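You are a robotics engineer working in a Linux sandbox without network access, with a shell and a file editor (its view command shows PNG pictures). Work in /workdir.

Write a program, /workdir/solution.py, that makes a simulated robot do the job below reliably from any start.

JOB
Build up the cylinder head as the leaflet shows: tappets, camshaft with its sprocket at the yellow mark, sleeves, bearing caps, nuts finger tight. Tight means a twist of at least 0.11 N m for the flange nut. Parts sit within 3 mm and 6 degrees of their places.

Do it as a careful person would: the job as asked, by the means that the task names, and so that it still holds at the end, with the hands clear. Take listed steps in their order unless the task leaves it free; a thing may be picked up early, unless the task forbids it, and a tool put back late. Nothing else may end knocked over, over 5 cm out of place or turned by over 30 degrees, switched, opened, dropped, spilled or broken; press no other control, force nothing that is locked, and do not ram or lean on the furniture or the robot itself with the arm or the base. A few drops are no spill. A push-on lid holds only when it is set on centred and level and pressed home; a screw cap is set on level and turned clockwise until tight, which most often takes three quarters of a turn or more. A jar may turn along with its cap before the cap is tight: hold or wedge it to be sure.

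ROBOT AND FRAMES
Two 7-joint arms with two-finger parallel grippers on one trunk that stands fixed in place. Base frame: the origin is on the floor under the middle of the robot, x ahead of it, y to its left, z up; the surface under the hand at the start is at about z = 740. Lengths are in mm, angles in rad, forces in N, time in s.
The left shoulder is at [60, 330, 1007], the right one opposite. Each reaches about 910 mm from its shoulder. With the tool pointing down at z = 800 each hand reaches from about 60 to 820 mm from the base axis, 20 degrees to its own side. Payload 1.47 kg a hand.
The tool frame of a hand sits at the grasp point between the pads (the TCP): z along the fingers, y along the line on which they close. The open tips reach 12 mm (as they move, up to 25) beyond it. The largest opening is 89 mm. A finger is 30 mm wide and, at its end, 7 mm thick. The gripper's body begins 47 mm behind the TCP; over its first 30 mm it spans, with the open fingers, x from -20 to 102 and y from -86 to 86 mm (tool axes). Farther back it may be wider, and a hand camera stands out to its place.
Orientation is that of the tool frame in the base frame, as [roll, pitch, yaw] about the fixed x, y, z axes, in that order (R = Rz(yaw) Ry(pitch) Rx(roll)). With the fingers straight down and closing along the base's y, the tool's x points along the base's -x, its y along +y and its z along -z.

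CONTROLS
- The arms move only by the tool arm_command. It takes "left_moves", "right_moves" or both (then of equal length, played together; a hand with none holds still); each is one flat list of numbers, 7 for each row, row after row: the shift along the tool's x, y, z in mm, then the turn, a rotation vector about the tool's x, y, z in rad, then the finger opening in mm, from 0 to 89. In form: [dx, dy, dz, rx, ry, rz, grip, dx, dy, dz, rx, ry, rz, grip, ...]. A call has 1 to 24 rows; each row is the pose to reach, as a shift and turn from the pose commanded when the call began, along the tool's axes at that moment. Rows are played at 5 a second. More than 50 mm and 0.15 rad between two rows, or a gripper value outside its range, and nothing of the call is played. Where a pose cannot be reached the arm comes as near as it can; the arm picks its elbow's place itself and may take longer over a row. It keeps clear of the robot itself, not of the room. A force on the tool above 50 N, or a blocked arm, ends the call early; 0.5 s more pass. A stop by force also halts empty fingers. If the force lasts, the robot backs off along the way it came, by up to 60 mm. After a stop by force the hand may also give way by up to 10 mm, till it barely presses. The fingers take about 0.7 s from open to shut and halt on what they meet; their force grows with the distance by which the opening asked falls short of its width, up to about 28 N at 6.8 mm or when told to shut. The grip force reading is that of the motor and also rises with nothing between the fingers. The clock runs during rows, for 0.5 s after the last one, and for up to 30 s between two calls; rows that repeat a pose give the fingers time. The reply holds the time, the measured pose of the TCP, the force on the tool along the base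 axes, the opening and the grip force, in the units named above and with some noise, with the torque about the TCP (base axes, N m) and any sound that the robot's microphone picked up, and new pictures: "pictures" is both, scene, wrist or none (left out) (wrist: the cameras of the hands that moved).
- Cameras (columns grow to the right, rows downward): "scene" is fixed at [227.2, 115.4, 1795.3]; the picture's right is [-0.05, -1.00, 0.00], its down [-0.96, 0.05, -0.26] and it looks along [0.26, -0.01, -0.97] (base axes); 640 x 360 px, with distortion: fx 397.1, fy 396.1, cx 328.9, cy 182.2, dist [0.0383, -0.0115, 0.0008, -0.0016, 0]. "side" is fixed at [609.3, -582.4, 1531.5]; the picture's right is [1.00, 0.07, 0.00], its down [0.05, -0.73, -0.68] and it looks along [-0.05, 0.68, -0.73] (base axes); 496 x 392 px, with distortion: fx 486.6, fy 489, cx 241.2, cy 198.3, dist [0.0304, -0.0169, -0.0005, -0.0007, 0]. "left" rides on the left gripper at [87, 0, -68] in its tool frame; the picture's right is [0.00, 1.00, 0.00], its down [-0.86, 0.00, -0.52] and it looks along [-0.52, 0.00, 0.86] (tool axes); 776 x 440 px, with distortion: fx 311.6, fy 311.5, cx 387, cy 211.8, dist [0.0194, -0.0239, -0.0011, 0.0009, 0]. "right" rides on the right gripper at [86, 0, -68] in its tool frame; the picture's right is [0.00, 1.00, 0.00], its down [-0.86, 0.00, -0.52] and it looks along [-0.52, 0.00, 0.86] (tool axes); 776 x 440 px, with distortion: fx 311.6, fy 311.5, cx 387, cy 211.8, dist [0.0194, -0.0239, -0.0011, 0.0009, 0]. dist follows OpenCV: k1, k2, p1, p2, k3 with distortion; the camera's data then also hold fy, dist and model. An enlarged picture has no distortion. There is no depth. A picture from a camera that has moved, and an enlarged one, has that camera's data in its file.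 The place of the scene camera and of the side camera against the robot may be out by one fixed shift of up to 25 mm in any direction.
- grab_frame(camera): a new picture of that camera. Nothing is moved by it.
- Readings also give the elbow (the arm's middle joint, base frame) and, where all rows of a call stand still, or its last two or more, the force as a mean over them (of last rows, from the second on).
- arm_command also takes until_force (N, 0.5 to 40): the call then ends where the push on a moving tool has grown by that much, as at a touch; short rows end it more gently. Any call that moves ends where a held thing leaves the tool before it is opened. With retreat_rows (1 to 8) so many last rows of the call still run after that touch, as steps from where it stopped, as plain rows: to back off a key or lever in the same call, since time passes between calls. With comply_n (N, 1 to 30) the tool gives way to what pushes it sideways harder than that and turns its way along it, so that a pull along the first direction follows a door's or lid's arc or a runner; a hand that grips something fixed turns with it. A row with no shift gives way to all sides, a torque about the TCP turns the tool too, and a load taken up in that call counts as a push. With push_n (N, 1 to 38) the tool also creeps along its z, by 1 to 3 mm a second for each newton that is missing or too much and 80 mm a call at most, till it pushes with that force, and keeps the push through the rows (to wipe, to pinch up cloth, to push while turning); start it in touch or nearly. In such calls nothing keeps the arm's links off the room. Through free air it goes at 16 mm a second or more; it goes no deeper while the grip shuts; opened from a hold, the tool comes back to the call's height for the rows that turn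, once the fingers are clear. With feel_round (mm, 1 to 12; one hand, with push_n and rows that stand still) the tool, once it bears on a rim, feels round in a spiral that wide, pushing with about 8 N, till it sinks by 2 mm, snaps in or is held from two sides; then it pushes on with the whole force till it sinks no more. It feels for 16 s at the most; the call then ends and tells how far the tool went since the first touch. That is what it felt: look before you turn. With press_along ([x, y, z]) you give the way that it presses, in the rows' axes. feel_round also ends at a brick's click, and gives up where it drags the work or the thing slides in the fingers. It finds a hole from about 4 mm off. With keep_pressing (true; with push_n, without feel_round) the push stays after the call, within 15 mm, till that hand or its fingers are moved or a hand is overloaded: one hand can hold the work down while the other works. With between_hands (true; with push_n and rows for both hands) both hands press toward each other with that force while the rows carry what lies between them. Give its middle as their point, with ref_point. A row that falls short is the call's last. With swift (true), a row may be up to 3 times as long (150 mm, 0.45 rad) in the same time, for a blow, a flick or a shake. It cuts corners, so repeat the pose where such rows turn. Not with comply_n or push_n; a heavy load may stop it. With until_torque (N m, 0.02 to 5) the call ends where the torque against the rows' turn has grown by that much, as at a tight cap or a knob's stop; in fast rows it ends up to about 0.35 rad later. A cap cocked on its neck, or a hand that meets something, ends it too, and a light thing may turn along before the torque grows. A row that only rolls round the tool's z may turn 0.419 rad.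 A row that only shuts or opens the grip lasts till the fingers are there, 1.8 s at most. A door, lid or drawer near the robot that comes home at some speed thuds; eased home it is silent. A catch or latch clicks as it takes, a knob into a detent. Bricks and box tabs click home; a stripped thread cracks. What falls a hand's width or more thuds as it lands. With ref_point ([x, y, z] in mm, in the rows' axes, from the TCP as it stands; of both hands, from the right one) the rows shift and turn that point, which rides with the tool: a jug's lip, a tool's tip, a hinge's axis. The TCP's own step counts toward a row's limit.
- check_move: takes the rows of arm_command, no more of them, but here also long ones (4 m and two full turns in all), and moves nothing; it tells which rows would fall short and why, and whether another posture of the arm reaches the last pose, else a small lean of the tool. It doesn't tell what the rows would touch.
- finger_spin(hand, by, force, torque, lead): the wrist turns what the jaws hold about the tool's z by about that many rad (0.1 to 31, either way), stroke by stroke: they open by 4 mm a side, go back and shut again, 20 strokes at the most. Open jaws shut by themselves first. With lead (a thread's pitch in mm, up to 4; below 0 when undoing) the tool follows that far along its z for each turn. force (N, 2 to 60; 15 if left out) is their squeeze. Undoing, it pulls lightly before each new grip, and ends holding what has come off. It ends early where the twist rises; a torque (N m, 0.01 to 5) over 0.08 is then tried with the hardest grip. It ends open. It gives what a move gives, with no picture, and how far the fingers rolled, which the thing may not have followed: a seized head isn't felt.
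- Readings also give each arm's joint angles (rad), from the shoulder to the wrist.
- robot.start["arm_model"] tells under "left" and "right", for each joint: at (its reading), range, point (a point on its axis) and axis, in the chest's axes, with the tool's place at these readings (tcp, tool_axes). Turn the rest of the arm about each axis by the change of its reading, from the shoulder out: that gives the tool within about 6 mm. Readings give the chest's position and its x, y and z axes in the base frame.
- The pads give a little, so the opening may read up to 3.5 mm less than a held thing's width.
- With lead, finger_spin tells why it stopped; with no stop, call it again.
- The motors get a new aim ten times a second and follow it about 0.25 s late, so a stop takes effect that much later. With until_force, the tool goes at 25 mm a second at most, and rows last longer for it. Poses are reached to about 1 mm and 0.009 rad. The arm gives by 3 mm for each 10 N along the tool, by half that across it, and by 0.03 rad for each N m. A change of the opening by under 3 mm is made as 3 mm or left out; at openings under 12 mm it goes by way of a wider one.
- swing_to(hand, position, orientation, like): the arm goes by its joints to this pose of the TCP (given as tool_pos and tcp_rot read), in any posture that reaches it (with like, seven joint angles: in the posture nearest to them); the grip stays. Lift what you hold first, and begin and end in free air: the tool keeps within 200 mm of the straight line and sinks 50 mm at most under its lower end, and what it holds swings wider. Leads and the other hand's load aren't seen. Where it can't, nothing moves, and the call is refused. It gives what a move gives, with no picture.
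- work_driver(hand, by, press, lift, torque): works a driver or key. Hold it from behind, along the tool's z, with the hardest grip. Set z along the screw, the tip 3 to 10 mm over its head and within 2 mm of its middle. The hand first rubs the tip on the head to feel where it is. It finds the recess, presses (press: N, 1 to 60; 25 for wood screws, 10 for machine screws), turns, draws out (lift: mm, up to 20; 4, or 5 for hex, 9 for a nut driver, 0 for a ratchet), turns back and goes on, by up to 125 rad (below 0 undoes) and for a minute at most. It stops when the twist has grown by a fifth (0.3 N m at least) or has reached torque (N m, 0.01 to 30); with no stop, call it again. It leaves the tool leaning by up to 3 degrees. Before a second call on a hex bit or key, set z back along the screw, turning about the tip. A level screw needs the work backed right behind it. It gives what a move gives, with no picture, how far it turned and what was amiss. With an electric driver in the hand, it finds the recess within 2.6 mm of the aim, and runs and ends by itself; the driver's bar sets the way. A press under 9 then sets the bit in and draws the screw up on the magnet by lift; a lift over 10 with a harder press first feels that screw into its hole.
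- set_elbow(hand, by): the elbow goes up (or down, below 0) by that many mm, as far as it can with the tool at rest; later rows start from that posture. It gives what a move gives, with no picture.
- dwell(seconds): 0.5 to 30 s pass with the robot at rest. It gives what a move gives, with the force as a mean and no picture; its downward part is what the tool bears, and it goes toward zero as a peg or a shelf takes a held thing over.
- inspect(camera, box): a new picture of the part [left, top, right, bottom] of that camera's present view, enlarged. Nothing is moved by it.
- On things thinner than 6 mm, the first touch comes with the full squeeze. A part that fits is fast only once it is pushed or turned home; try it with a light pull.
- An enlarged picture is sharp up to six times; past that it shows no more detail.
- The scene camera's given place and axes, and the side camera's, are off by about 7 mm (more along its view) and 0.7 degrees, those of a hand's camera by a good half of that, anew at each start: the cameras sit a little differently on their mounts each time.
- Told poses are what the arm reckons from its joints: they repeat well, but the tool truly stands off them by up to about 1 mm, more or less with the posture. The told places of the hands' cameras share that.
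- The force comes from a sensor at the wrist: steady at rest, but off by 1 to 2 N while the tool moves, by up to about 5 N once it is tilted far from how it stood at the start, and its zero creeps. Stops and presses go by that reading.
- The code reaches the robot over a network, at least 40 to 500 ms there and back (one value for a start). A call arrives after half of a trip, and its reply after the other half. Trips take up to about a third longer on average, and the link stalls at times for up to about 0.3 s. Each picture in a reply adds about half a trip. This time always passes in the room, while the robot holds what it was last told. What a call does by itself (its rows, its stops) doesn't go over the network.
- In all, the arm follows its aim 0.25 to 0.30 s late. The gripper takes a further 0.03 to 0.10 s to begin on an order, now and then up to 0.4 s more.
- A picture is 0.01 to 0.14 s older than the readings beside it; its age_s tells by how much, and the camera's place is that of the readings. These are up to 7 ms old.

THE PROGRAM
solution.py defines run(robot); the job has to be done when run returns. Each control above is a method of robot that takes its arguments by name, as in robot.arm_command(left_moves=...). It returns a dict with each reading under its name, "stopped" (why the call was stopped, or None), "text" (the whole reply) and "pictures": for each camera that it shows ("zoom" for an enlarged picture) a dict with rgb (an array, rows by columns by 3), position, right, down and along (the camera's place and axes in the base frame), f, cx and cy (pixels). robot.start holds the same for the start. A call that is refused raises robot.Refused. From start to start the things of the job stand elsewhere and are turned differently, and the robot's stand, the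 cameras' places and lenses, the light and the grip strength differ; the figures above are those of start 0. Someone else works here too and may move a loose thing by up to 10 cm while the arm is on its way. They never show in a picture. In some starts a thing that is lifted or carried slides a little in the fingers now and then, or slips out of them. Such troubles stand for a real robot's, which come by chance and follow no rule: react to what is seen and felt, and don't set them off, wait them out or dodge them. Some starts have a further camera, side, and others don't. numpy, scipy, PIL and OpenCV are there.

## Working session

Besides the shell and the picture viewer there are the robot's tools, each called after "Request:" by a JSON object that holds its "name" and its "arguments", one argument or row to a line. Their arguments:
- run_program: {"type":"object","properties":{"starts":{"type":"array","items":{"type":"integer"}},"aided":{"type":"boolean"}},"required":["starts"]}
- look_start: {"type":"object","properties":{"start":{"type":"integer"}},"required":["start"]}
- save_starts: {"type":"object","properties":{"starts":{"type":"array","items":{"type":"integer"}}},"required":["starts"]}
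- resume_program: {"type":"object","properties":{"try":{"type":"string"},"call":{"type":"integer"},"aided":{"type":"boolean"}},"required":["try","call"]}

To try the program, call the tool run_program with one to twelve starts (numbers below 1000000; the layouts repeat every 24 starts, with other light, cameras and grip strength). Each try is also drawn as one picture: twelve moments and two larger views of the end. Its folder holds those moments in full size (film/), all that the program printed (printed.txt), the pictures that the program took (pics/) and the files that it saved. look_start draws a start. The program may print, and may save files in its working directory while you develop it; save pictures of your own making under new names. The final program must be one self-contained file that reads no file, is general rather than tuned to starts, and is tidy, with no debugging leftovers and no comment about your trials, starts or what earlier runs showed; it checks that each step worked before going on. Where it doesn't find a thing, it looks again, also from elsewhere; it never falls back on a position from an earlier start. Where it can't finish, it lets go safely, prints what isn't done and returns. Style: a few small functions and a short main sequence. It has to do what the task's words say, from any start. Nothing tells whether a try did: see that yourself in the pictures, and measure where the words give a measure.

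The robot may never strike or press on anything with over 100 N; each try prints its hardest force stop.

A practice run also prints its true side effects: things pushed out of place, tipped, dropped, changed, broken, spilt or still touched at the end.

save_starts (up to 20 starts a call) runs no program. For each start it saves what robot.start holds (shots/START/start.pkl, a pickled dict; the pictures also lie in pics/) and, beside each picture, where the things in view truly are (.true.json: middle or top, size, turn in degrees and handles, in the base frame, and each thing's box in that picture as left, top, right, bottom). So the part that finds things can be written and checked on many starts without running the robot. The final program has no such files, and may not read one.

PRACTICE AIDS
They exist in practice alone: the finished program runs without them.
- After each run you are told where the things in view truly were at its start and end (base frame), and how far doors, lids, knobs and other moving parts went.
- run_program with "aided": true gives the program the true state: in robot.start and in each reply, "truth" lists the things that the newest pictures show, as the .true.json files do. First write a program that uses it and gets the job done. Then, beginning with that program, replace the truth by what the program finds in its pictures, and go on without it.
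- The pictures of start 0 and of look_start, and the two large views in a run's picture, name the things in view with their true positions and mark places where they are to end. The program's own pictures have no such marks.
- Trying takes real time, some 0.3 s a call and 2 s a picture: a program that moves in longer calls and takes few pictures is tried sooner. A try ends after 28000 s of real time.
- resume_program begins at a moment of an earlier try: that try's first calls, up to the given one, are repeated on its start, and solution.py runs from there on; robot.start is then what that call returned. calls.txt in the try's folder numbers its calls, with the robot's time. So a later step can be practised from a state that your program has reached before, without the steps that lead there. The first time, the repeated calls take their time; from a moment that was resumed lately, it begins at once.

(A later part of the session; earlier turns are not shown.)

Request:
{"name": "run_program", "arguments": {
  "starts": [56,57,64,36,61,38,42,45,46,54,63,65]
}}

```text
start 56: the program ran to its end; ended at 2205 s after 850 calls; force stops 0; side effects: none; picture: runs/042_start56/film.png
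truly, at the start (base frame, mm): small tappet middle [474.0, 70.0, 754.0], turned -139.0 degrees; large tappet middle [457.0, -163.0, 754.0], turned 167.0 degrees; large tappet middle [399.0, -191.0, 754.0], turned -6.0 degrees; small tappet middle [427.0, -13.0, 754.0], turned 68.0 degrees; small tappet middle [475.0, -95.0, 754.0], turned -97.0 degrees; large tappet middle [464.0, -267.0, 754.0], turned -53.0 degrees; camshaft middle [548.0, -72.0, 774.0], turned -87.0 degrees; dowel sleeve middle [541.0, 193.0, 748.0], turned 114.0 degrees; bearing cap middle [697.0, 171.0, 750.0], turned 76.0 degrees; dowel sleeve middle [556.0, 137.0, 748.0], turned 115.0 degrees; bearing cap middle [698.0, 113.0, 750.0], turned -63.0 degrees; flange nut middle [576.0, -278.0, 746.0], turned 19.0 degrees; flange nut middle [702.0, -337.0, 746.0], turned 46.0 degrees; flange nut middle [531.0, -266.0, 746.0], turned -73.0 degrees; flange nut middle [644.0, -487.0, 746.0], turned -9.0 degrees; camshaft rest middle [546.0, -57.0, 757.0], turned -87.0 degrees
truly, at the end (base frame, mm): small tappet middle [675.0, -181.0, 815.0], turned -91.0 degrees; large tappet middle [676.0, -81.0, 815.0], turned -122.0 degrees; large tappet middle [674.0, -219.0, 815.0], turned 43.0 degrees; small tappet middle [677.0, 19.0, 815.0], turned 108.0 degrees; small tappet middle [675.0, -119.0, 815.0], turned -38.0 degrees; large tappet middle [676.0, -19.0, 815.0], turned -47.0 degrees; camshaft middle [675.0, -116.0, 850.0], turned -91.0 degrees; dowel sleeve middle [649.0, -150.0, 853.0], turned 97.0 degrees; bearing cap middle [675.0, -150.0, 860.0], turned -91.0 degrees; dowel sleeve middle [650.0, -49.0, 853.0], turned 76.0 degrees; bearing cap middle [677.0, -50.0, 860.0], turned -91.0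 degrees; flange nut middle [701.0, -150.0, 877.0], turned -55.0 degrees; flange nut middle [702.0, -50.0, 877.0], turned 75.0 degrees; flange nut middle [650.0, -50.0, 877.0], turned -39.0 degrees; flange nut middle [649.0, -150.0, 877.0], turned 11.0 degrees; plug boot middle [434.0, -508.0, 749.0], turned 179.0 degrees
real 4057 s

start 57: the program ran to its end; ended at 1798 s after 778 calls; force stops 0; side effects: none; picture: runs/042_start57/film.png
truly, at the start (base frame, mm): small tappet middle [507.0, 179.0, 754.0], turned -51.0 degrees; large tappet middle [506.0, 33.0, 754.0], turned -91.0 degrees; large tappet middle [480.0, -27.0, 754.0], turned -30.0 degrees; small tappet middle [450.0, 139.0, 754.0], turned 90.0 degrees; small tappet middle [453.0, 63.0, 754.0], turned 5.0 degrees; large tappet middle [532.0, -86.0, 754.0], turned -81.0 degrees; camshaft middle [600.0, -29.0, 774.0], turned -85.0 degrees; dowel sleeve middle [517.0, 361.0, 748.0], turned 124.0 degrees; bearing cap middle [586.0, 334.0, 750.0], turned 155.0 degrees; dowel sleeve middle [540.0, 226.0, 748.0], turned -111.0 degrees; bearing cap middle [703.0, 314.0, 750.0], turned 14.0 degrees; flange nut middle [672.0, -135.0, 746.0], turned 86.0 degrees; flange nut middle [817.0, -105.0, 746.0], turned 44.0 degrees; flange nut middle [688.0, -218.0, 746.0], turned 8.0 degrees; flange nut middle [803.0, -217.0, 746.0], turned -61.0 degrees; camshaft rest middle [598.0, -13.0, 757.0], turned -85.0 degrees
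truly, at the end (base frame, mm): small tappet middle [706.0, 61.0, 815.0], turned -23.0 degrees; large tappet middle [695.0, 161.0, 815.0], turned -147.0 degrees; large tappet middle [717.0, -38.0, 815.0], turned 71.0 degrees; small tappet middle [691.0, 198.0, 815.0], turned 44.0 degrees; small tappet middle [712.0, 0.0, 815.0], turned 119.0 degrees; large tappet middle [702.0, 99.0, 815.0], turned -135.0 degrees; camshaft middle [705.0, 64.0, 850.0], turned -84.0 degrees; dowel sleeve middle [683.0, 27.0, 853.0], turned -169.0 degrees; bearing cap middle [709.0, 31.0, 860.0], turned -84.0 degrees; dowel sleeve middle [673.0, 127.0, 853.0], turned -105.0 degrees; bearing cap middle [699.0, 130.0, 860.0], turned -84.0 degrees; flange nut middle [724.0, 133.0, 877.0], turned -36.0 degrees; flange nut middle [683.0, 27.0, 877.0], turned -108.0 degrees; flange nut middle [735.0, 33.0, 877.0], turned 137.0 degrees; flange nut middle [672.0, 127.0, 877.0], turned 27.0 degrees; plug boot middle [513.0, -354.0, 749.0], turned -174.0 degrees
real 3686 s

start 64: the program ran to its end; ended at 2014 s after 811 calls; force stops 0; side effects: none; picture: runs/042_start64/film.png
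truly, at the start (base frame, mm): small tappet middle [501.0, 152.0, 754.0], turned 16.0 degrees; large tappet middle [482.0, -151.0, 754.0], turned 47.0 degrees; large tappet middle [449.0, -90.0, 754.0], turned -2.0 degrees; small tappet middle [499.0, 68.0, 754.0], turned -67.0 degrees; small tappet middle [432.0, -28.0, 754.0], turned 106.0 degrees; large tappet middle [474.0, -287.0, 754.0], turned -114.0 degrees; camshaft middle [555.0, -79.0, 774.0], turned -94.0 degrees; dowel sleeve middle [564.0, 176.0, 748.0], turned -109.0 degrees; bearing cap middle [624.0, 247.0, 750.0], turned 50.0 degrees; dowel sleeve middle [626.0, 190.0, 748.0], turned -81.0 degrees; bearing cap middle [714.0, 164.0, 750.0], turned -54.0 degrees; flange nut middle [645.0, -281.0, 746.0], turned -70.0 degrees; flange nut middle [694.0, -283.0, 746.0], turned 122.0 degrees; flange nut middle [603.0, -267.0, 746.0], turned -151.0 degrees; flange nut middle [566.0, -400.0, 746.0], turned -91.0 degrees; camshaft rest middle [555.0, -63.0, 757.0], turned -94.0 degrees
truly, at the end (base frame, mm): small tappet middle [689.0, -153.0, 815.0], turned 52.0 degrees; large tappet middle [696.0, -54.0, 815.0], turned -168.0 degrees; large tappet middle [700.0, 8.0, 815.0], turned -102.0 degrees; small tappet middle [693.0, -92.0, 815.0], turned 23.0 degrees; small tappet middle [703.0, 46.0, 815.0], turned 11.0 degrees; large tappet middle [687.0, -191.0, 815.0], turned -59.0 degrees; camshaft middle [694.0, -89.0, 850.0], turned -94.0 degrees; dowel sleeve middle [673.0, -21.0, 854.0], turned -109.0 degrees; bearing cap middle [691.0, -122.0, 860.0], turned -94.0 degrees; dowel sleeve middle [665.0, -121.0, 853.0], turned -165.0 degrees; bearing cap middle [698.0, -23.0, 860.0], turned -95.0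 degrees; flange nut middle [672.0, -21.0, 877.0], turned 78.0 degrees; flange nut middle [724.0, -25.0, 877.0], turned -158.0 degrees; flange nut middle [717.0, -124.0, 877.0], turned 129.0 degrees; flange nut middle [665.0, -121.0, 877.0], turned 8.0 degrees; plug boot middle [429.0, -465.0, 749.0], turned 176.0 degrees
real 4015 s

start 36: the program ran to its end; ended at 1971 s after 875 calls; force stops 0; side effects: none; picture: runs/042_start36/film.png
truly, at the start (base frame, mm): small tappet middle [550.0, 144.0, 754.0], turned -160.0 degrees; large tappet middle [503.0, -42.0, 754.0], turned -80.0 degrees; large tappet middle [502.0, -116.0, 754.0], turned 156.0 degrees; small tappet middle [636.0, 177.0, 754.0], turned -7.0 degrees; small tappet middle [518.0, 85.0, 754.0], turned 174.0 degrees; large tappet middle [579.0, -294.0, 754.0], turned -103.0 degrees; camshaft middle [615.0, -13.0, 774.0], turned -99.0 degrees; dowel sleeve middle [674.0, 243.0, 748.0], turned 159.0 degrees; bearing cap middle [609.0, 229.0, 750.0], turned -84.0 degrees; dowel sleeve middle [705.0, 224.0, 748.0], turned 84.0 degrees; bearing cap middle [818.0, 204.0, 750.0], turned -149.0 degrees; flange nut middle [530.0, -204.0, 746.0], turned -126.0 degrees; flange nut middle [763.0, -247.0, 746.0], turned 127.0 degrees; flange nut middle [605.0, -225.0, 746.0], turned -35.0 degrees; flange nut middle [668.0, -364.0, 746.0], turned -101.0 degrees; camshaft rest middle [616.0, 3.0, 757.0], turned -99.0 degrees
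truly, at the end (base frame, mm): small tappet middle [738.0, -59.0, 815.0], turned -170.0 degrees; large tappet middle [741.0, -21.0, 815.0], turned 52.0 degrees; large tappet middle [747.0, 41.0, 815.0], turned 55.0 degrees; small tappet middle [750.0, 79.0, 815.0], turned 25.0 degrees; small tappet middle [732.0, -120.0, 815.0], turned 124.0 degrees; large tappet middle [729.0, -158.0, 815.0], turned 32.0 degrees; camshaft middle [738.0, -56.0, 850.0], turned -95.0 degrees; dowel sleeve middle [709.0, -87.0, 853.0], turned 48.0 degrees; bearing cap middle [744.0, 10.0, 860.0], turned -95.0 degrees; dowel sleeve middle [718.0, 12.0, 853.0], turned 130.0 degrees; bearing cap middle [735.0, -89.0, 860.0], turned -95.0 degrees; flange nut middle [718.0, 12.0, 877.0], turned -32.0 degrees; flange nut middle [770.0, 8.0, 877.0], turned 96.0 degrees; flange nut middle [761.0, -92.0, 877.0], turned 67.0 degrees; flange nut middle [709.0, -87.0, 877.0], turned -44.0 degrees; plug boot middle [467.0, -427.0, 749.0], turned 175.0 degrees
real 3855 s

start 61: the program ran to its end; ended at 1797 s after 778 calls; force stops 0; side effects: none; picture: runs/042_start61/film.png
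truly, at the start (base frame, mm): small tappet middle [599.0, 181.0, 754.0], turned 154.0 degrees; large tappet middle [486.0, -45.0, 754.0], turned -171.0 degrees; large tappet middle [615.0, -233.0, 754.0], turned -1.0 degrees; small tappet middle [485.0, 169.0, 754.0], turned -99.0 degrees; small tappet middle [543.0, 34.0, 754.0], turned -70.0 degrees; large tappet middle [498.0, -180.0, 754.0], turned -95.0 degrees; camshaft middle [612.0, -8.0, 774.0], turned -93.0 degrees; dowel sleeve middle [635.0, 288.0, 748.0], turned 72.0 degrees; bearing cap middle [729.0, 273.0, 750.0], turned -102.0 degrees; dowel sleeve middle [575.0, 247.0, 748.0], turned 174.0 degrees; bearing cap middle [768.0, 220.0, 750.0], turned -103.0 degrees; flange nut middle [667.0, -224.0, 746.0], turned 170.0 degrees; flange nut middle [739.0, -211.0, 746.0], turned -30.0 degrees; flange nut middle [539.0, -255.0, 746.0], turned 30.0 degrees; flange nut middle [742.0, -263.0, 746.0], turned -6.0 degrees
truly, at the end (base frame, mm): small tappet middle [739.0, -78.0, 815.0], turned -154.0 degrees; large tappet middle [749.0, 84.0, 815.0], turned 78.0 degrees; large tappet middle [745.0, 21.0, 815.0], turned -12.0 degrees; small tappet middle [751.0, 122.0, 815.0], turned 135.0 degrees; small tappet middle [743.0, -16.0, 815.0], turned 179.0 degrees; large tappet middle [737.0, -116.0, 815.0], turned -140.0 degrees; camshaft middle [743.0, -14.0, 849.0], turned -93.0 degrees; dowel sleeve middle [715.0, -45.0, 853.0], turned 159.0 degrees; bearing cap middle [741.0, -47.0, 860.0], turned -94.0 degrees; dowel sleeve middle [721.0, 54.0, 853.0], turned 81.0 degrees; bearing cap middle [747.0, 53.0, 860.0], turned -93.0 degrees; flange nut middle [767.0, -49.0, 877.0], turned 138.0 degrees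; flange nut middle [773.0, 51.0, 877.0], turned 27.0 degrees; flange nut middle [721.0, 54.0, 877.0], turned 88.0 degrees; flange nut middle [715.0, -46.0, 877.0], turned 79.0 degrees; plug boot middle [482.0, -392.0, 749.0], turned 177.0 degrees
TROUBLE 252 pick a part has been moved
real 3591 s

start 38: the program ran to its end; ended at 1828 s after 796 calls; force stops 0; side effects: none; picture: runs/042_start38/film.png
truly, at the start (base frame, mm): small tappet middle [370.0, 150.0, 754.0], turned -105.0 degrees; large tappet middle [333.0, -70.0, 754.0], turned 161.0 degrees; large tappet middle [300.0, -164.0, 754.0], turned 53.0 degrees; small tappet middle [365.0, 23.0, 754.0], turned 164.0 degrees; small tappet middle [296.0, 4.0, 754.0], turned -32.0 degrees; large tappet middle [334.0, -233.0, 754.0], turned -106.0 degrees; camshaft middle [420.0, -81.0, 774.0], turned -96.0 degrees; dowel sleeve middle [420.0, 165.0, 748.0], turned -45.0 degrees; bearing cap middle [666.0, 170.0, 750.0], turned -31.0 degrees; dowel sleeve middle [511.0, 187.0, 748.0], turned 20.0 degrees; bearing cap middle [481.0, 143.0, 750.0], turned -82.0 degrees; flange nut middle [495.0, -298.0, 746.0], turned 40.0 degrees; flange nut middle [629.0, -275.0, 746.0], turned 61.0 degrees; flange nut middle [453.0, -315.0, 746.0], turned 135.0 degrees; flange nut middle [487.0, -363.0, 746.0], turned 55.0 degrees; camshaft rest middle [421.0, -65.0, 757.0], turned -96.0 degrees
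truly, at the end (base frame, mm): small tappet middle [542.0, -169.0, 815.0], turned -85.0 degrees; large tappet middle [552.0, -69.0, 815.0], turned 126.0 degrees; large tappet middle [559.0, -8.0, 815.0], turned 20.0 degrees; small tappet middle [549.0, -107.0, 815.0], turned -159.0 degrees; small tappet middle [563.0, 30.0, 815.0], turned -8.0 degrees; large tappet middle [538.0, -206.0, 815.0], turned 171.0 degrees; camshaft middle [549.0, -104.0, 850.0], turned -96.0 degrees; dowel sleeve middle [530.0, -36.0, 853.0], turned -107.0 degrees; bearing cap middle [546.0, -137.0, 860.0], turned -96.0 degrees; dowel sleeve middle [520.0, -135.0, 853.0], turned -4.0 degrees; bearing cap middle [556.0, -38.0, 860.0], turned -97.0 degrees; flange nut middle [582.0, -41.0, 877.0], turned 153.0 degrees; flange nut middle [571.0, -141.0, 877.0], turned 18.0 degrees; flange nut middle [520.0, -135.0, 877.0], turned -165.0 degrees; flange nut middle [530.0, -36.0, 877.0], turned 85.0 degrees; plug boot middle [309.0, -475.0, 749.0], turned -6.0 degrees
TROUBLE 199 pick a part has been moved
real 3602 s

start 42: the program ran to its end; ended at 2140 s after 788 calls; force stops 0; side effects: none; picture: runs/042_start42/film.png
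truly, at the start (base frame, mm): small tappet middle [446.0, 113.0, 754.0], turned -119.0 degrees; large tappet middle [459.0, -134.0, 754.0], turned -55.0 degrees; large tappet middle [479.0, -253.0, 754.0], turned -79.0 degrees; small tappet middle [449.0, 19.0, 754.0], turned -67.0 degrees; small tappet middle [450.0, -35.0, 754.0], turned 82.0 degrees; large tappet middle [469.0, -350.0, 754.0], turned 8.0 degrees; camshaft middle [556.0, -95.0, 774.0], turned -91.0 degrees; dowel sleeve middle [491.0, 211.0, 748.0], turned -93.0 degrees; bearing cap middle [594.0, 197.0, 750.0], turned -159.0 degrees; dowel sleeve middle [595.0, 132.0, 748.0], turned -180.0 degrees; bearing cap middle [687.0, 174.0, 750.0], turned -97.0 degrees; flange nut middle [611.0, -366.0, 746.0], turned -131.0 degrees; flange nut middle [645.0, -313.0, 746.0], turned 11.0 degrees; flange nut middle [607.0, -324.0, 746.0], turned -27.0 degrees; flange nut middle [554.0, -284.0, 746.0], turned -146.0 degrees; camshaft rest middle [555.0, -79.0, 757.0], turned -91.0 degrees
truly, at the end (base frame, mm): small tappet middle [674.0, 47.0, 815.0], turned -77.0 degrees; large tappet middle [673.0, -53.0, 815.0], turned -84.0 degrees; large tappet middle [674.0, 9.0, 815.0], turned -136.0 degrees; small tappet middle [673.0, -91.0, 815.0], turned -28.0 degrees; small tappet middle [672.0, -153.0, 815.0], turned 132.0 degrees; large tappet middle [672.0, -191.0, 815.0], turned 138.0 degrees; camshaft middle [673.0, -88.0, 850.0], turned -90.0 degrees; bearing cap middle [673.0, -122.0, 860.0], turned -91.0 degrees; dowel sleeve middle [648.0, -22.0, 853.0], turned 124.0 degrees; bearing cap middle [674.0, -22.0, 860.0], turned -92.0 degrees; flange nut middle [700.0, -23.0, 877.0], turned -156.0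 degrees; flange nut middle [699.0, -123.0, 877.0], turned 78.0 degrees; flange nut middle [648.0, -22.0, 877.0], turned 5.0 degrees; flange nut middle [647.0, -122.0, 877.0], turned -109.0 degrees; plug boot middle [433.0, -481.0, 749.0], turned 180.0 degrees; plug boot middle [471.0, -481.0, 749.0], turned 0.0 degrees
TROUBLE 165 pick a part has been moved
TROUBLE 203 insert the right arm was stopped in row 10 (right hand): the held thing left the tool; the commanded pose is now the measured one
real 4073 s

start 45: the program ran to its end; ended at 2017 s after 832 calls; force stops 0; side effects: none; picture: runs/042_start45/film.png
truly, at the start (base frame, mm): small tappet middle [505.0, 239.0, 754.0], turned -87.0 degrees; large tappet middle [508.0, -40.0, 754.0], turned 35.0 degrees; large tappet middle [601.0, -241.0, 754.0], turned -77.0 degrees; small tappet middle [501.0, 183.0, 754.0], turned -12.0 degrees; small tappet middle [503.0, 29.0, 754.0], turned 14.0 degrees; large tappet middle [498.0, -125.0, 754.0], turned 129.0 degrees; camshaft middle [615.0, 12.0, 774.0], turned -92.0 degrees; dowel sleeve middle [645.0, 221.0, 748.0], turned 25.0 degrees; bearing cap middle [820.0, 294.0, 750.0], turned -15.0 degrees; dowel sleeve middle [550.0, 209.0, 748.0], turned 32.0 degrees; bearing cap middle [732.0, 236.0, 750.0], turned -74.0 degrees; flange nut middle [702.0, -216.0, 746.0], turned 88.0 degrees; flange nut middle [764.0, -241.0, 746.0], turned 122.0 degrees; flange nut middle [549.0, -255.0, 746.0], turned 177.0 degrees; flange nut middle [768.0, -279.0, 746.0], turned -163.0 degrees
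truly, at the end (base frame, mm): small tappet middle [739.0, 135.0, 815.0], turned 146.0 degrees; large tappet middle [743.0, 36.0, 815.0], turned 166.0 degrees; large tappet middle [749.0, -103.0, 815.0], turned 41.0 degrees; small tappet middle [747.0, -65.0, 815.0], turned -52.0 degrees; small tappet middle [745.0, -3.0, 815.0], turned -93.0 degrees; large tappet middle [740.0, 97.0, 815.0], turned 172.0 degrees; camshaft middle [745.0, 0.0, 850.0], turned -88.0 degrees; dowel sleeve middle [716.0, 65.0, 853.0], turned -84.0 degrees; bearing cap middle [747.0, -34.0, 860.0], turned -87.0 degrees; bearing cap middle [742.0, 66.0, 860.0], turned -87.0 degrees; flange nut middle [716.0, 65.0, 877.0], turned 84.0 degrees; flange nut middle [772.0, -33.0, 877.0], turned -167.0 degrees; flange nut middle [768.0, 67.0, 877.0], turned -140.0 degrees; flange nut middle [720.0, -35.0, 877.0], turned -107.0 degrees; plug boot middle [524.0, -403.0, 749.0], turned -178.0 degrees
TROUBLE 292 insert the right arm was stopped in row 11 (right hand): the held thing left the tool; the commanded pose is now the measured one
real 3841 s

start 46: the program ran to its end; ended at 1944 s after 842 calls; force stops 1, the hardest at 50 N; side effects: none; picture: runs/042_start46/film.png
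truly, at the start (base frame, mm): small tappet middle [573.0, 95.0, 754.0], turned 43.0 degrees; large tappet middle [566.0, -20.0, 754.0], turned -76.0 degrees; large tappet middle [555.0, -126.0, 754.0], turned 23.0 degrees; small tappet middle [563.0, 41.0, 754.0], turned -100.0 degrees; small tappet middle [508.0, -28.0, 754.0], turned 65.0 degrees; large tappet middle [550.0, -257.0, 754.0], turned 60.0 degrees; camshaft middle [631.0, -20.0, 774.0], turned -94.0 degrees; dowel sleeve middle [559.0, 234.0, 748.0], turned 157.0 degrees; bearing cap middle [848.0, 234.0, 750.0], turned -53.0 degrees; dowel sleeve middle [619.0, 229.0, 748.0], turned 155.0 degrees; bearing cap middle [731.0, 211.0, 750.0], turned -83.0 degrees; flange nut middle [794.0, -236.0, 746.0], turned -84.0 degrees; flange nut middle [692.0, -255.0, 746.0], turned 54.0 degrees; flange nut middle [784.0, -335.0, 746.0], turned 78.0 degrees; flange nut middle [684.0, -300.0, 746.0], turned -107.0 degrees; camshaft rest middle [631.0, -4.0, 757.0], turned -94.0 degrees
truly, at the end (base frame, mm): small tappet middle [761.0, -100.0, 815.0], turned 120.0 degrees; large tappet middle [768.0, 0.0, 815.0], turned 50.0 degrees; large tappet middle [772.0, 62.0, 815.0], turned -57.0 degrees; small tappet middle [774.0, 100.0, 815.0], turned 150.0 degrees; small tappet middle [765.0, -38.0, 815.0], turned -43.0 degrees; large tappet middle [759.0, -138.0, 815.0], turned -178.0 degrees; camshaft middle [766.0, -34.0, 850.0], turned -94.0 degrees; dowel sleeve middle [737.0, -67.0, 853.0], turned 100.0 degrees; bearing cap middle [763.0, -68.0, 860.0], turned -94.0 degrees; dowel sleeve middle [744.0, 33.0, 853.0], turned 59.0 degrees; bearing cap middle [770.0, 31.0, 860.0], turned -94.0 degrees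; flange nut middle [796.0, 29.0, 877.0], turned -28.0 degrees; flange nut middle [789.0, -71.0, 877.0], turned 11.0 degrees; flange nut middle [737.0, -67.0, 877.0], turned 137.0 degrees; flange nut middle [744.0, 33.0, 877.0], turned -103.0 degrees; plug boot middle [502.0, -412.0, 749.0], turned 176.0 degrees
TROUBLE 510 pick the fingers missed the nut
real 3878 s

start 54: the program ran to its end; ended at 1605 s after 702 calls; force stops 0; side effects: none; picture: runs/042_start54/film.png
truly, at the start (base frame, mm): small tappet middle [443.0, 110.0, 754.0], turned -67.0 degrees; large tappet middle [425.0, -74.0, 754.0], turned 167.0 degrees; large tappet middle [459.0, -134.0, 754.0], turned -88.0 degrees; small tappet middle [433.0, 56.0, 754.0], turned -95.0 degrees; small tappet middle [461.0, -10.0, 754.0], turned 135.0 degrees; large tappet middle [505.0, -186.0, 754.0], turned 29.0 degrees; camshaft middle [539.0, 8.0, 774.0], turned -87.0 degrees; dowel sleeve middle [453.0, 183.0, 748.0], turned 44.0 degrees; bearing cap middle [598.0, 236.0, 750.0], turned -142.0 degrees; dowel sleeve middle [498.0, 249.0, 748.0], turned 56.0 degrees; bearing cap middle [675.0, 234.0, 750.0], turned -163.0 degrees; flange nut middle [523.0, -239.0, 746.0], turned -83.0 degrees; flange nut middle [616.0, -239.0, 746.0], turned -176.0 degrees; flange nut middle [554.0, -322.0, 746.0], turned 149.0 degrees; flange nut middle [692.0, -238.0, 746.0], turned -176.0 degrees; camshaft rest middle [537.0, 24.0, 757.0], turned -87.0 degrees
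truly, at the end (base frame, mm): small tappet middle [687.0, -50.0, 815.0], turned -79.0 degrees; large tappet middle [689.0, -150.0, 815.0], turned -160.0 degrees; large tappet middle [684.0, 50.0, 815.0], turned -98.0 degrees; small tappet middle [682.0, 88.0, 815.0], turned 137.0 degrees; small tappet middle [688.0, -112.0, 815.0], turned -171.0 degrees; large tappet middle [686.0, -12.0, 815.0], turned 14.0 degrees; camshaft middle [686.0, -46.0, 850.0], turned -88.0 degrees; dowel sleeve middle [659.0, 18.0, 853.0], turned -8.0 degrees; bearing cap middle [688.0, -81.0, 860.0], turned -88.0 degrees; dowel sleeve middle [662.0, -82.0, 854.0], turned 8.0 degrees; bearing cap middle [684.0, 19.0, 860.0], turned -89.0 degrees; flange nut middle [710.0, 20.0, 877.0], turned -37.0 degrees; flange nut middle [713.0, -80.0, 877.0], turned 136.0 degrees; flange nut middle [614.0, -172.0, 748.0], turned 1.0 degrees; flange nut middle [658.0, 18.0, 877.0], turned -113.0 degrees; plug boot middle [461.0, -448.0, 749.0], turned -178.0 degrees
TROUBLE 682 insert the right arm was stopped in row 19 (right hand): the held thing left the tool; the commanded pose is now the measured one
TROUBLE 698 choose no nut was found where it can be taken
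Stopped: no nut was found where it can be taken. Not done: nut
real 3403 s

start 63: the program ran to its end; ended at 1993 s after 845 calls; force stops 0; side effects: none; picture: runs/042_start63/film.png
truly, at the start (base frame, mm): small tappet middle [497.0, 257.0, 754.0], turned -164.0 degrees; large tappet middle [492.0, 41.0, 754.0], turned -84.0 degrees; large tappet middle [542.0, -148.0, 754.0], turned -108.0 degrees; small tappet middle [492.0, 203.0, 754.0], turned 166.0 degrees; small tappet middle [495.0, -35.0, 754.0], turned -90.0 degrees; large tappet middle [505.0, -88.0, 754.0], turned -67.0 degrees; camshaft middle [591.0, 65.0, 774.0], turned -94.0 degrees; dowel sleeve middle [539.0, 250.0, 748.0], turned -3.0 degrees; bearing cap middle [648.0, 337.0, 750.0], turned -86.0 degrees; dowel sleeve middle [586.0, 284.0, 748.0], turned -129.0 degrees; bearing cap middle [736.0, 317.0, 750.0], turned 38.0 degrees; flange nut middle [608.0, -149.0, 746.0], turned -109.0 degrees; flange nut middle [664.0, -111.0, 746.0], turned -142.0 degrees; flange nut middle [710.0, -237.0, 746.0], turned -66.0 degrees; flange nut middle [820.0, -105.0, 746.0], turned -93.0 degrees; camshaft rest middle [591.0, 82.0, 757.0], turned -94.0 degrees
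truly, at the end (base frame, mm): small tappet middle [717.0, 202.0, 815.0], turned -138.0 degrees; large tappet middle [736.0, -36.0, 815.0], turned 5.0 degrees; large tappet middle [725.0, 102.0, 815.0], turned -101.0 degrees; small tappet middle [733.0, 2.0, 815.0], turned 126.0 degrees; small tappet middle [728.0, 64.0, 815.0], turned -46.0 degrees; large tappet middle [720.0, 164.0, 815.0], turned -144.0 degrees; camshaft middle [728.0, 67.0, 850.0], turned -86.0 degrees; bearing cap middle [723.0, 133.0, 860.0], turned -86.0 degrees; dowel sleeve middle [697.0, 131.0, 853.0], turned -131.0 degrees; bearing cap middle [730.0, 33.0, 860.0], turned -85.0 degrees; flange nut middle [748.0, 135.0, 877.0], turned -77.0 degrees; flange nut middle [756.0, 35.0, 877.0], turned -36.0 degrees; flange nut middle [704.0, 31.0, 877.0], turned 76.0 degrees; flange nut middle [697.0, 131.0, 877.0], turned -95.0 degrees; plug boot middle [522.0, -345.0, 749.0], turned -175.0 degrees
TROUBLE 276 insert the right arm was stopped in row 11 (right hand): the held thing left the tool; the commanded pose is now the measured one
TROUBLE 531 insert the left arm fell short
real 3957 s

start 65: the program ran to its end; ended at 1928 s after 781 calls; force stops 0; side effects: none; picture: runs/042_start65/film.png
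truly, at the start (base frame, mm): small tappet middle [345.0, 59.0, 754.0], turned -29.0 degrees; large tappet middle [349.0, -143.0, 754.0], turned -14.0 degrees; large tappet middle [340.0, -215.0, 754.0], turned -67.0 degrees; small tappet middle [326.0, -18.0, 754.0], turned -78.0 degrees; small tappet middle [347.0, -88.0, 754.0], turned -95.0 degrees; large tappet middle [501.0, -355.0, 754.0], turned -57.0 degrees; camshaft middle [432.0, -74.0, 774.0], turned -82.0 degrees; dowel sleeve middle [490.0, 197.0, 748.0], turned 136.0 degrees; bearing cap middle [654.0, 136.0, 750.0], turned 106.0 degrees; dowel sleeve middle [516.0, 162.0, 748.0], turned 165.0 degrees; bearing cap middle [556.0, 129.0, 750.0], turned 9.0 degrees; flange nut middle [565.0, -305.0, 746.0], turned 142.0 degrees; flange nut middle [699.0, -180.0, 746.0], turned -157.0 degrees; flange nut middle [610.0, -415.0, 746.0], turned -88.0 degrees; flange nut middle [703.0, -295.0, 746.0], turned -104.0 degrees; camshaft rest middle [429.0, -58.0, 757.0], turned -82.0 degrees
truly, at the end (base frame, mm): small tappet middle [593.0, -117.0, 815.0], turned 14.0 degrees; large tappet middle [588.0, -17.0, 815.0], turned -39.0 degrees; large tappet middle [591.0, -79.0, 815.0], turned -124.0 degrees; small tappet middle [597.0, -179.0, 815.0], turned -35.0 degrees; small tappet middle [586.0, 21.0, 815.0], turned -111.0 degrees; large tappet middle [599.0, -217.0, 815.0], turned 17.0 degrees; camshaft middle [593.0, -114.0, 850.0], turned -87.0 degrees; dowel sleeve middle [569.0, -149.0, 853.0], turned 116.0 degrees; bearing cap middle [595.0, -148.0, 860.0], turned -87.0 degrees; dowel sleeve middle [563.0, -49.0, 853.0], turned 169.0 degrees; bearing cap middle [589.0, -48.0, 860.0], turned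 -87.0 degrees; flange nut middle [621.0, -146.0, 877.0], turned -108.0 degrees; flange nut middle [569.0, -149.0, 877.0], turned -107.0 degrees; flange nut middle [563.0, -49.0, 877.0], turned -156.0 degrees; flange nut middle [615.0, -46.0, 877.0], turned 21.0 degrees; plug boot middle [378.0, -520.0, 749.0], turned -177.0 degrees
real 3880 s
```

```bash
cd /workdir && ls && wc -l src/* && cat build.sh
```

```text
__pycache__
bak
build.sh
dbuild.py
pics
runs
shots
solution.py
src
start0
w
  317 src/a_geometry.py
  132 src/b_vision.py
  214 src/c_hand.py
  271 src/d_parts.py
   16 src/dbg_gather.py
   22 src/dbg_survey.py
  285 src/e_plan.py
  337 src/f_work.py
   36 src/g_main.py
  124 src/zdebug.txt
 1754 total
#!/bin/sh
# ./build.sh [debug files...]
cd /workdir && cat src/[a-z]_*.py "$@" > solution.py && python3 -m py_compile solution.py && wc -l solution.py
```

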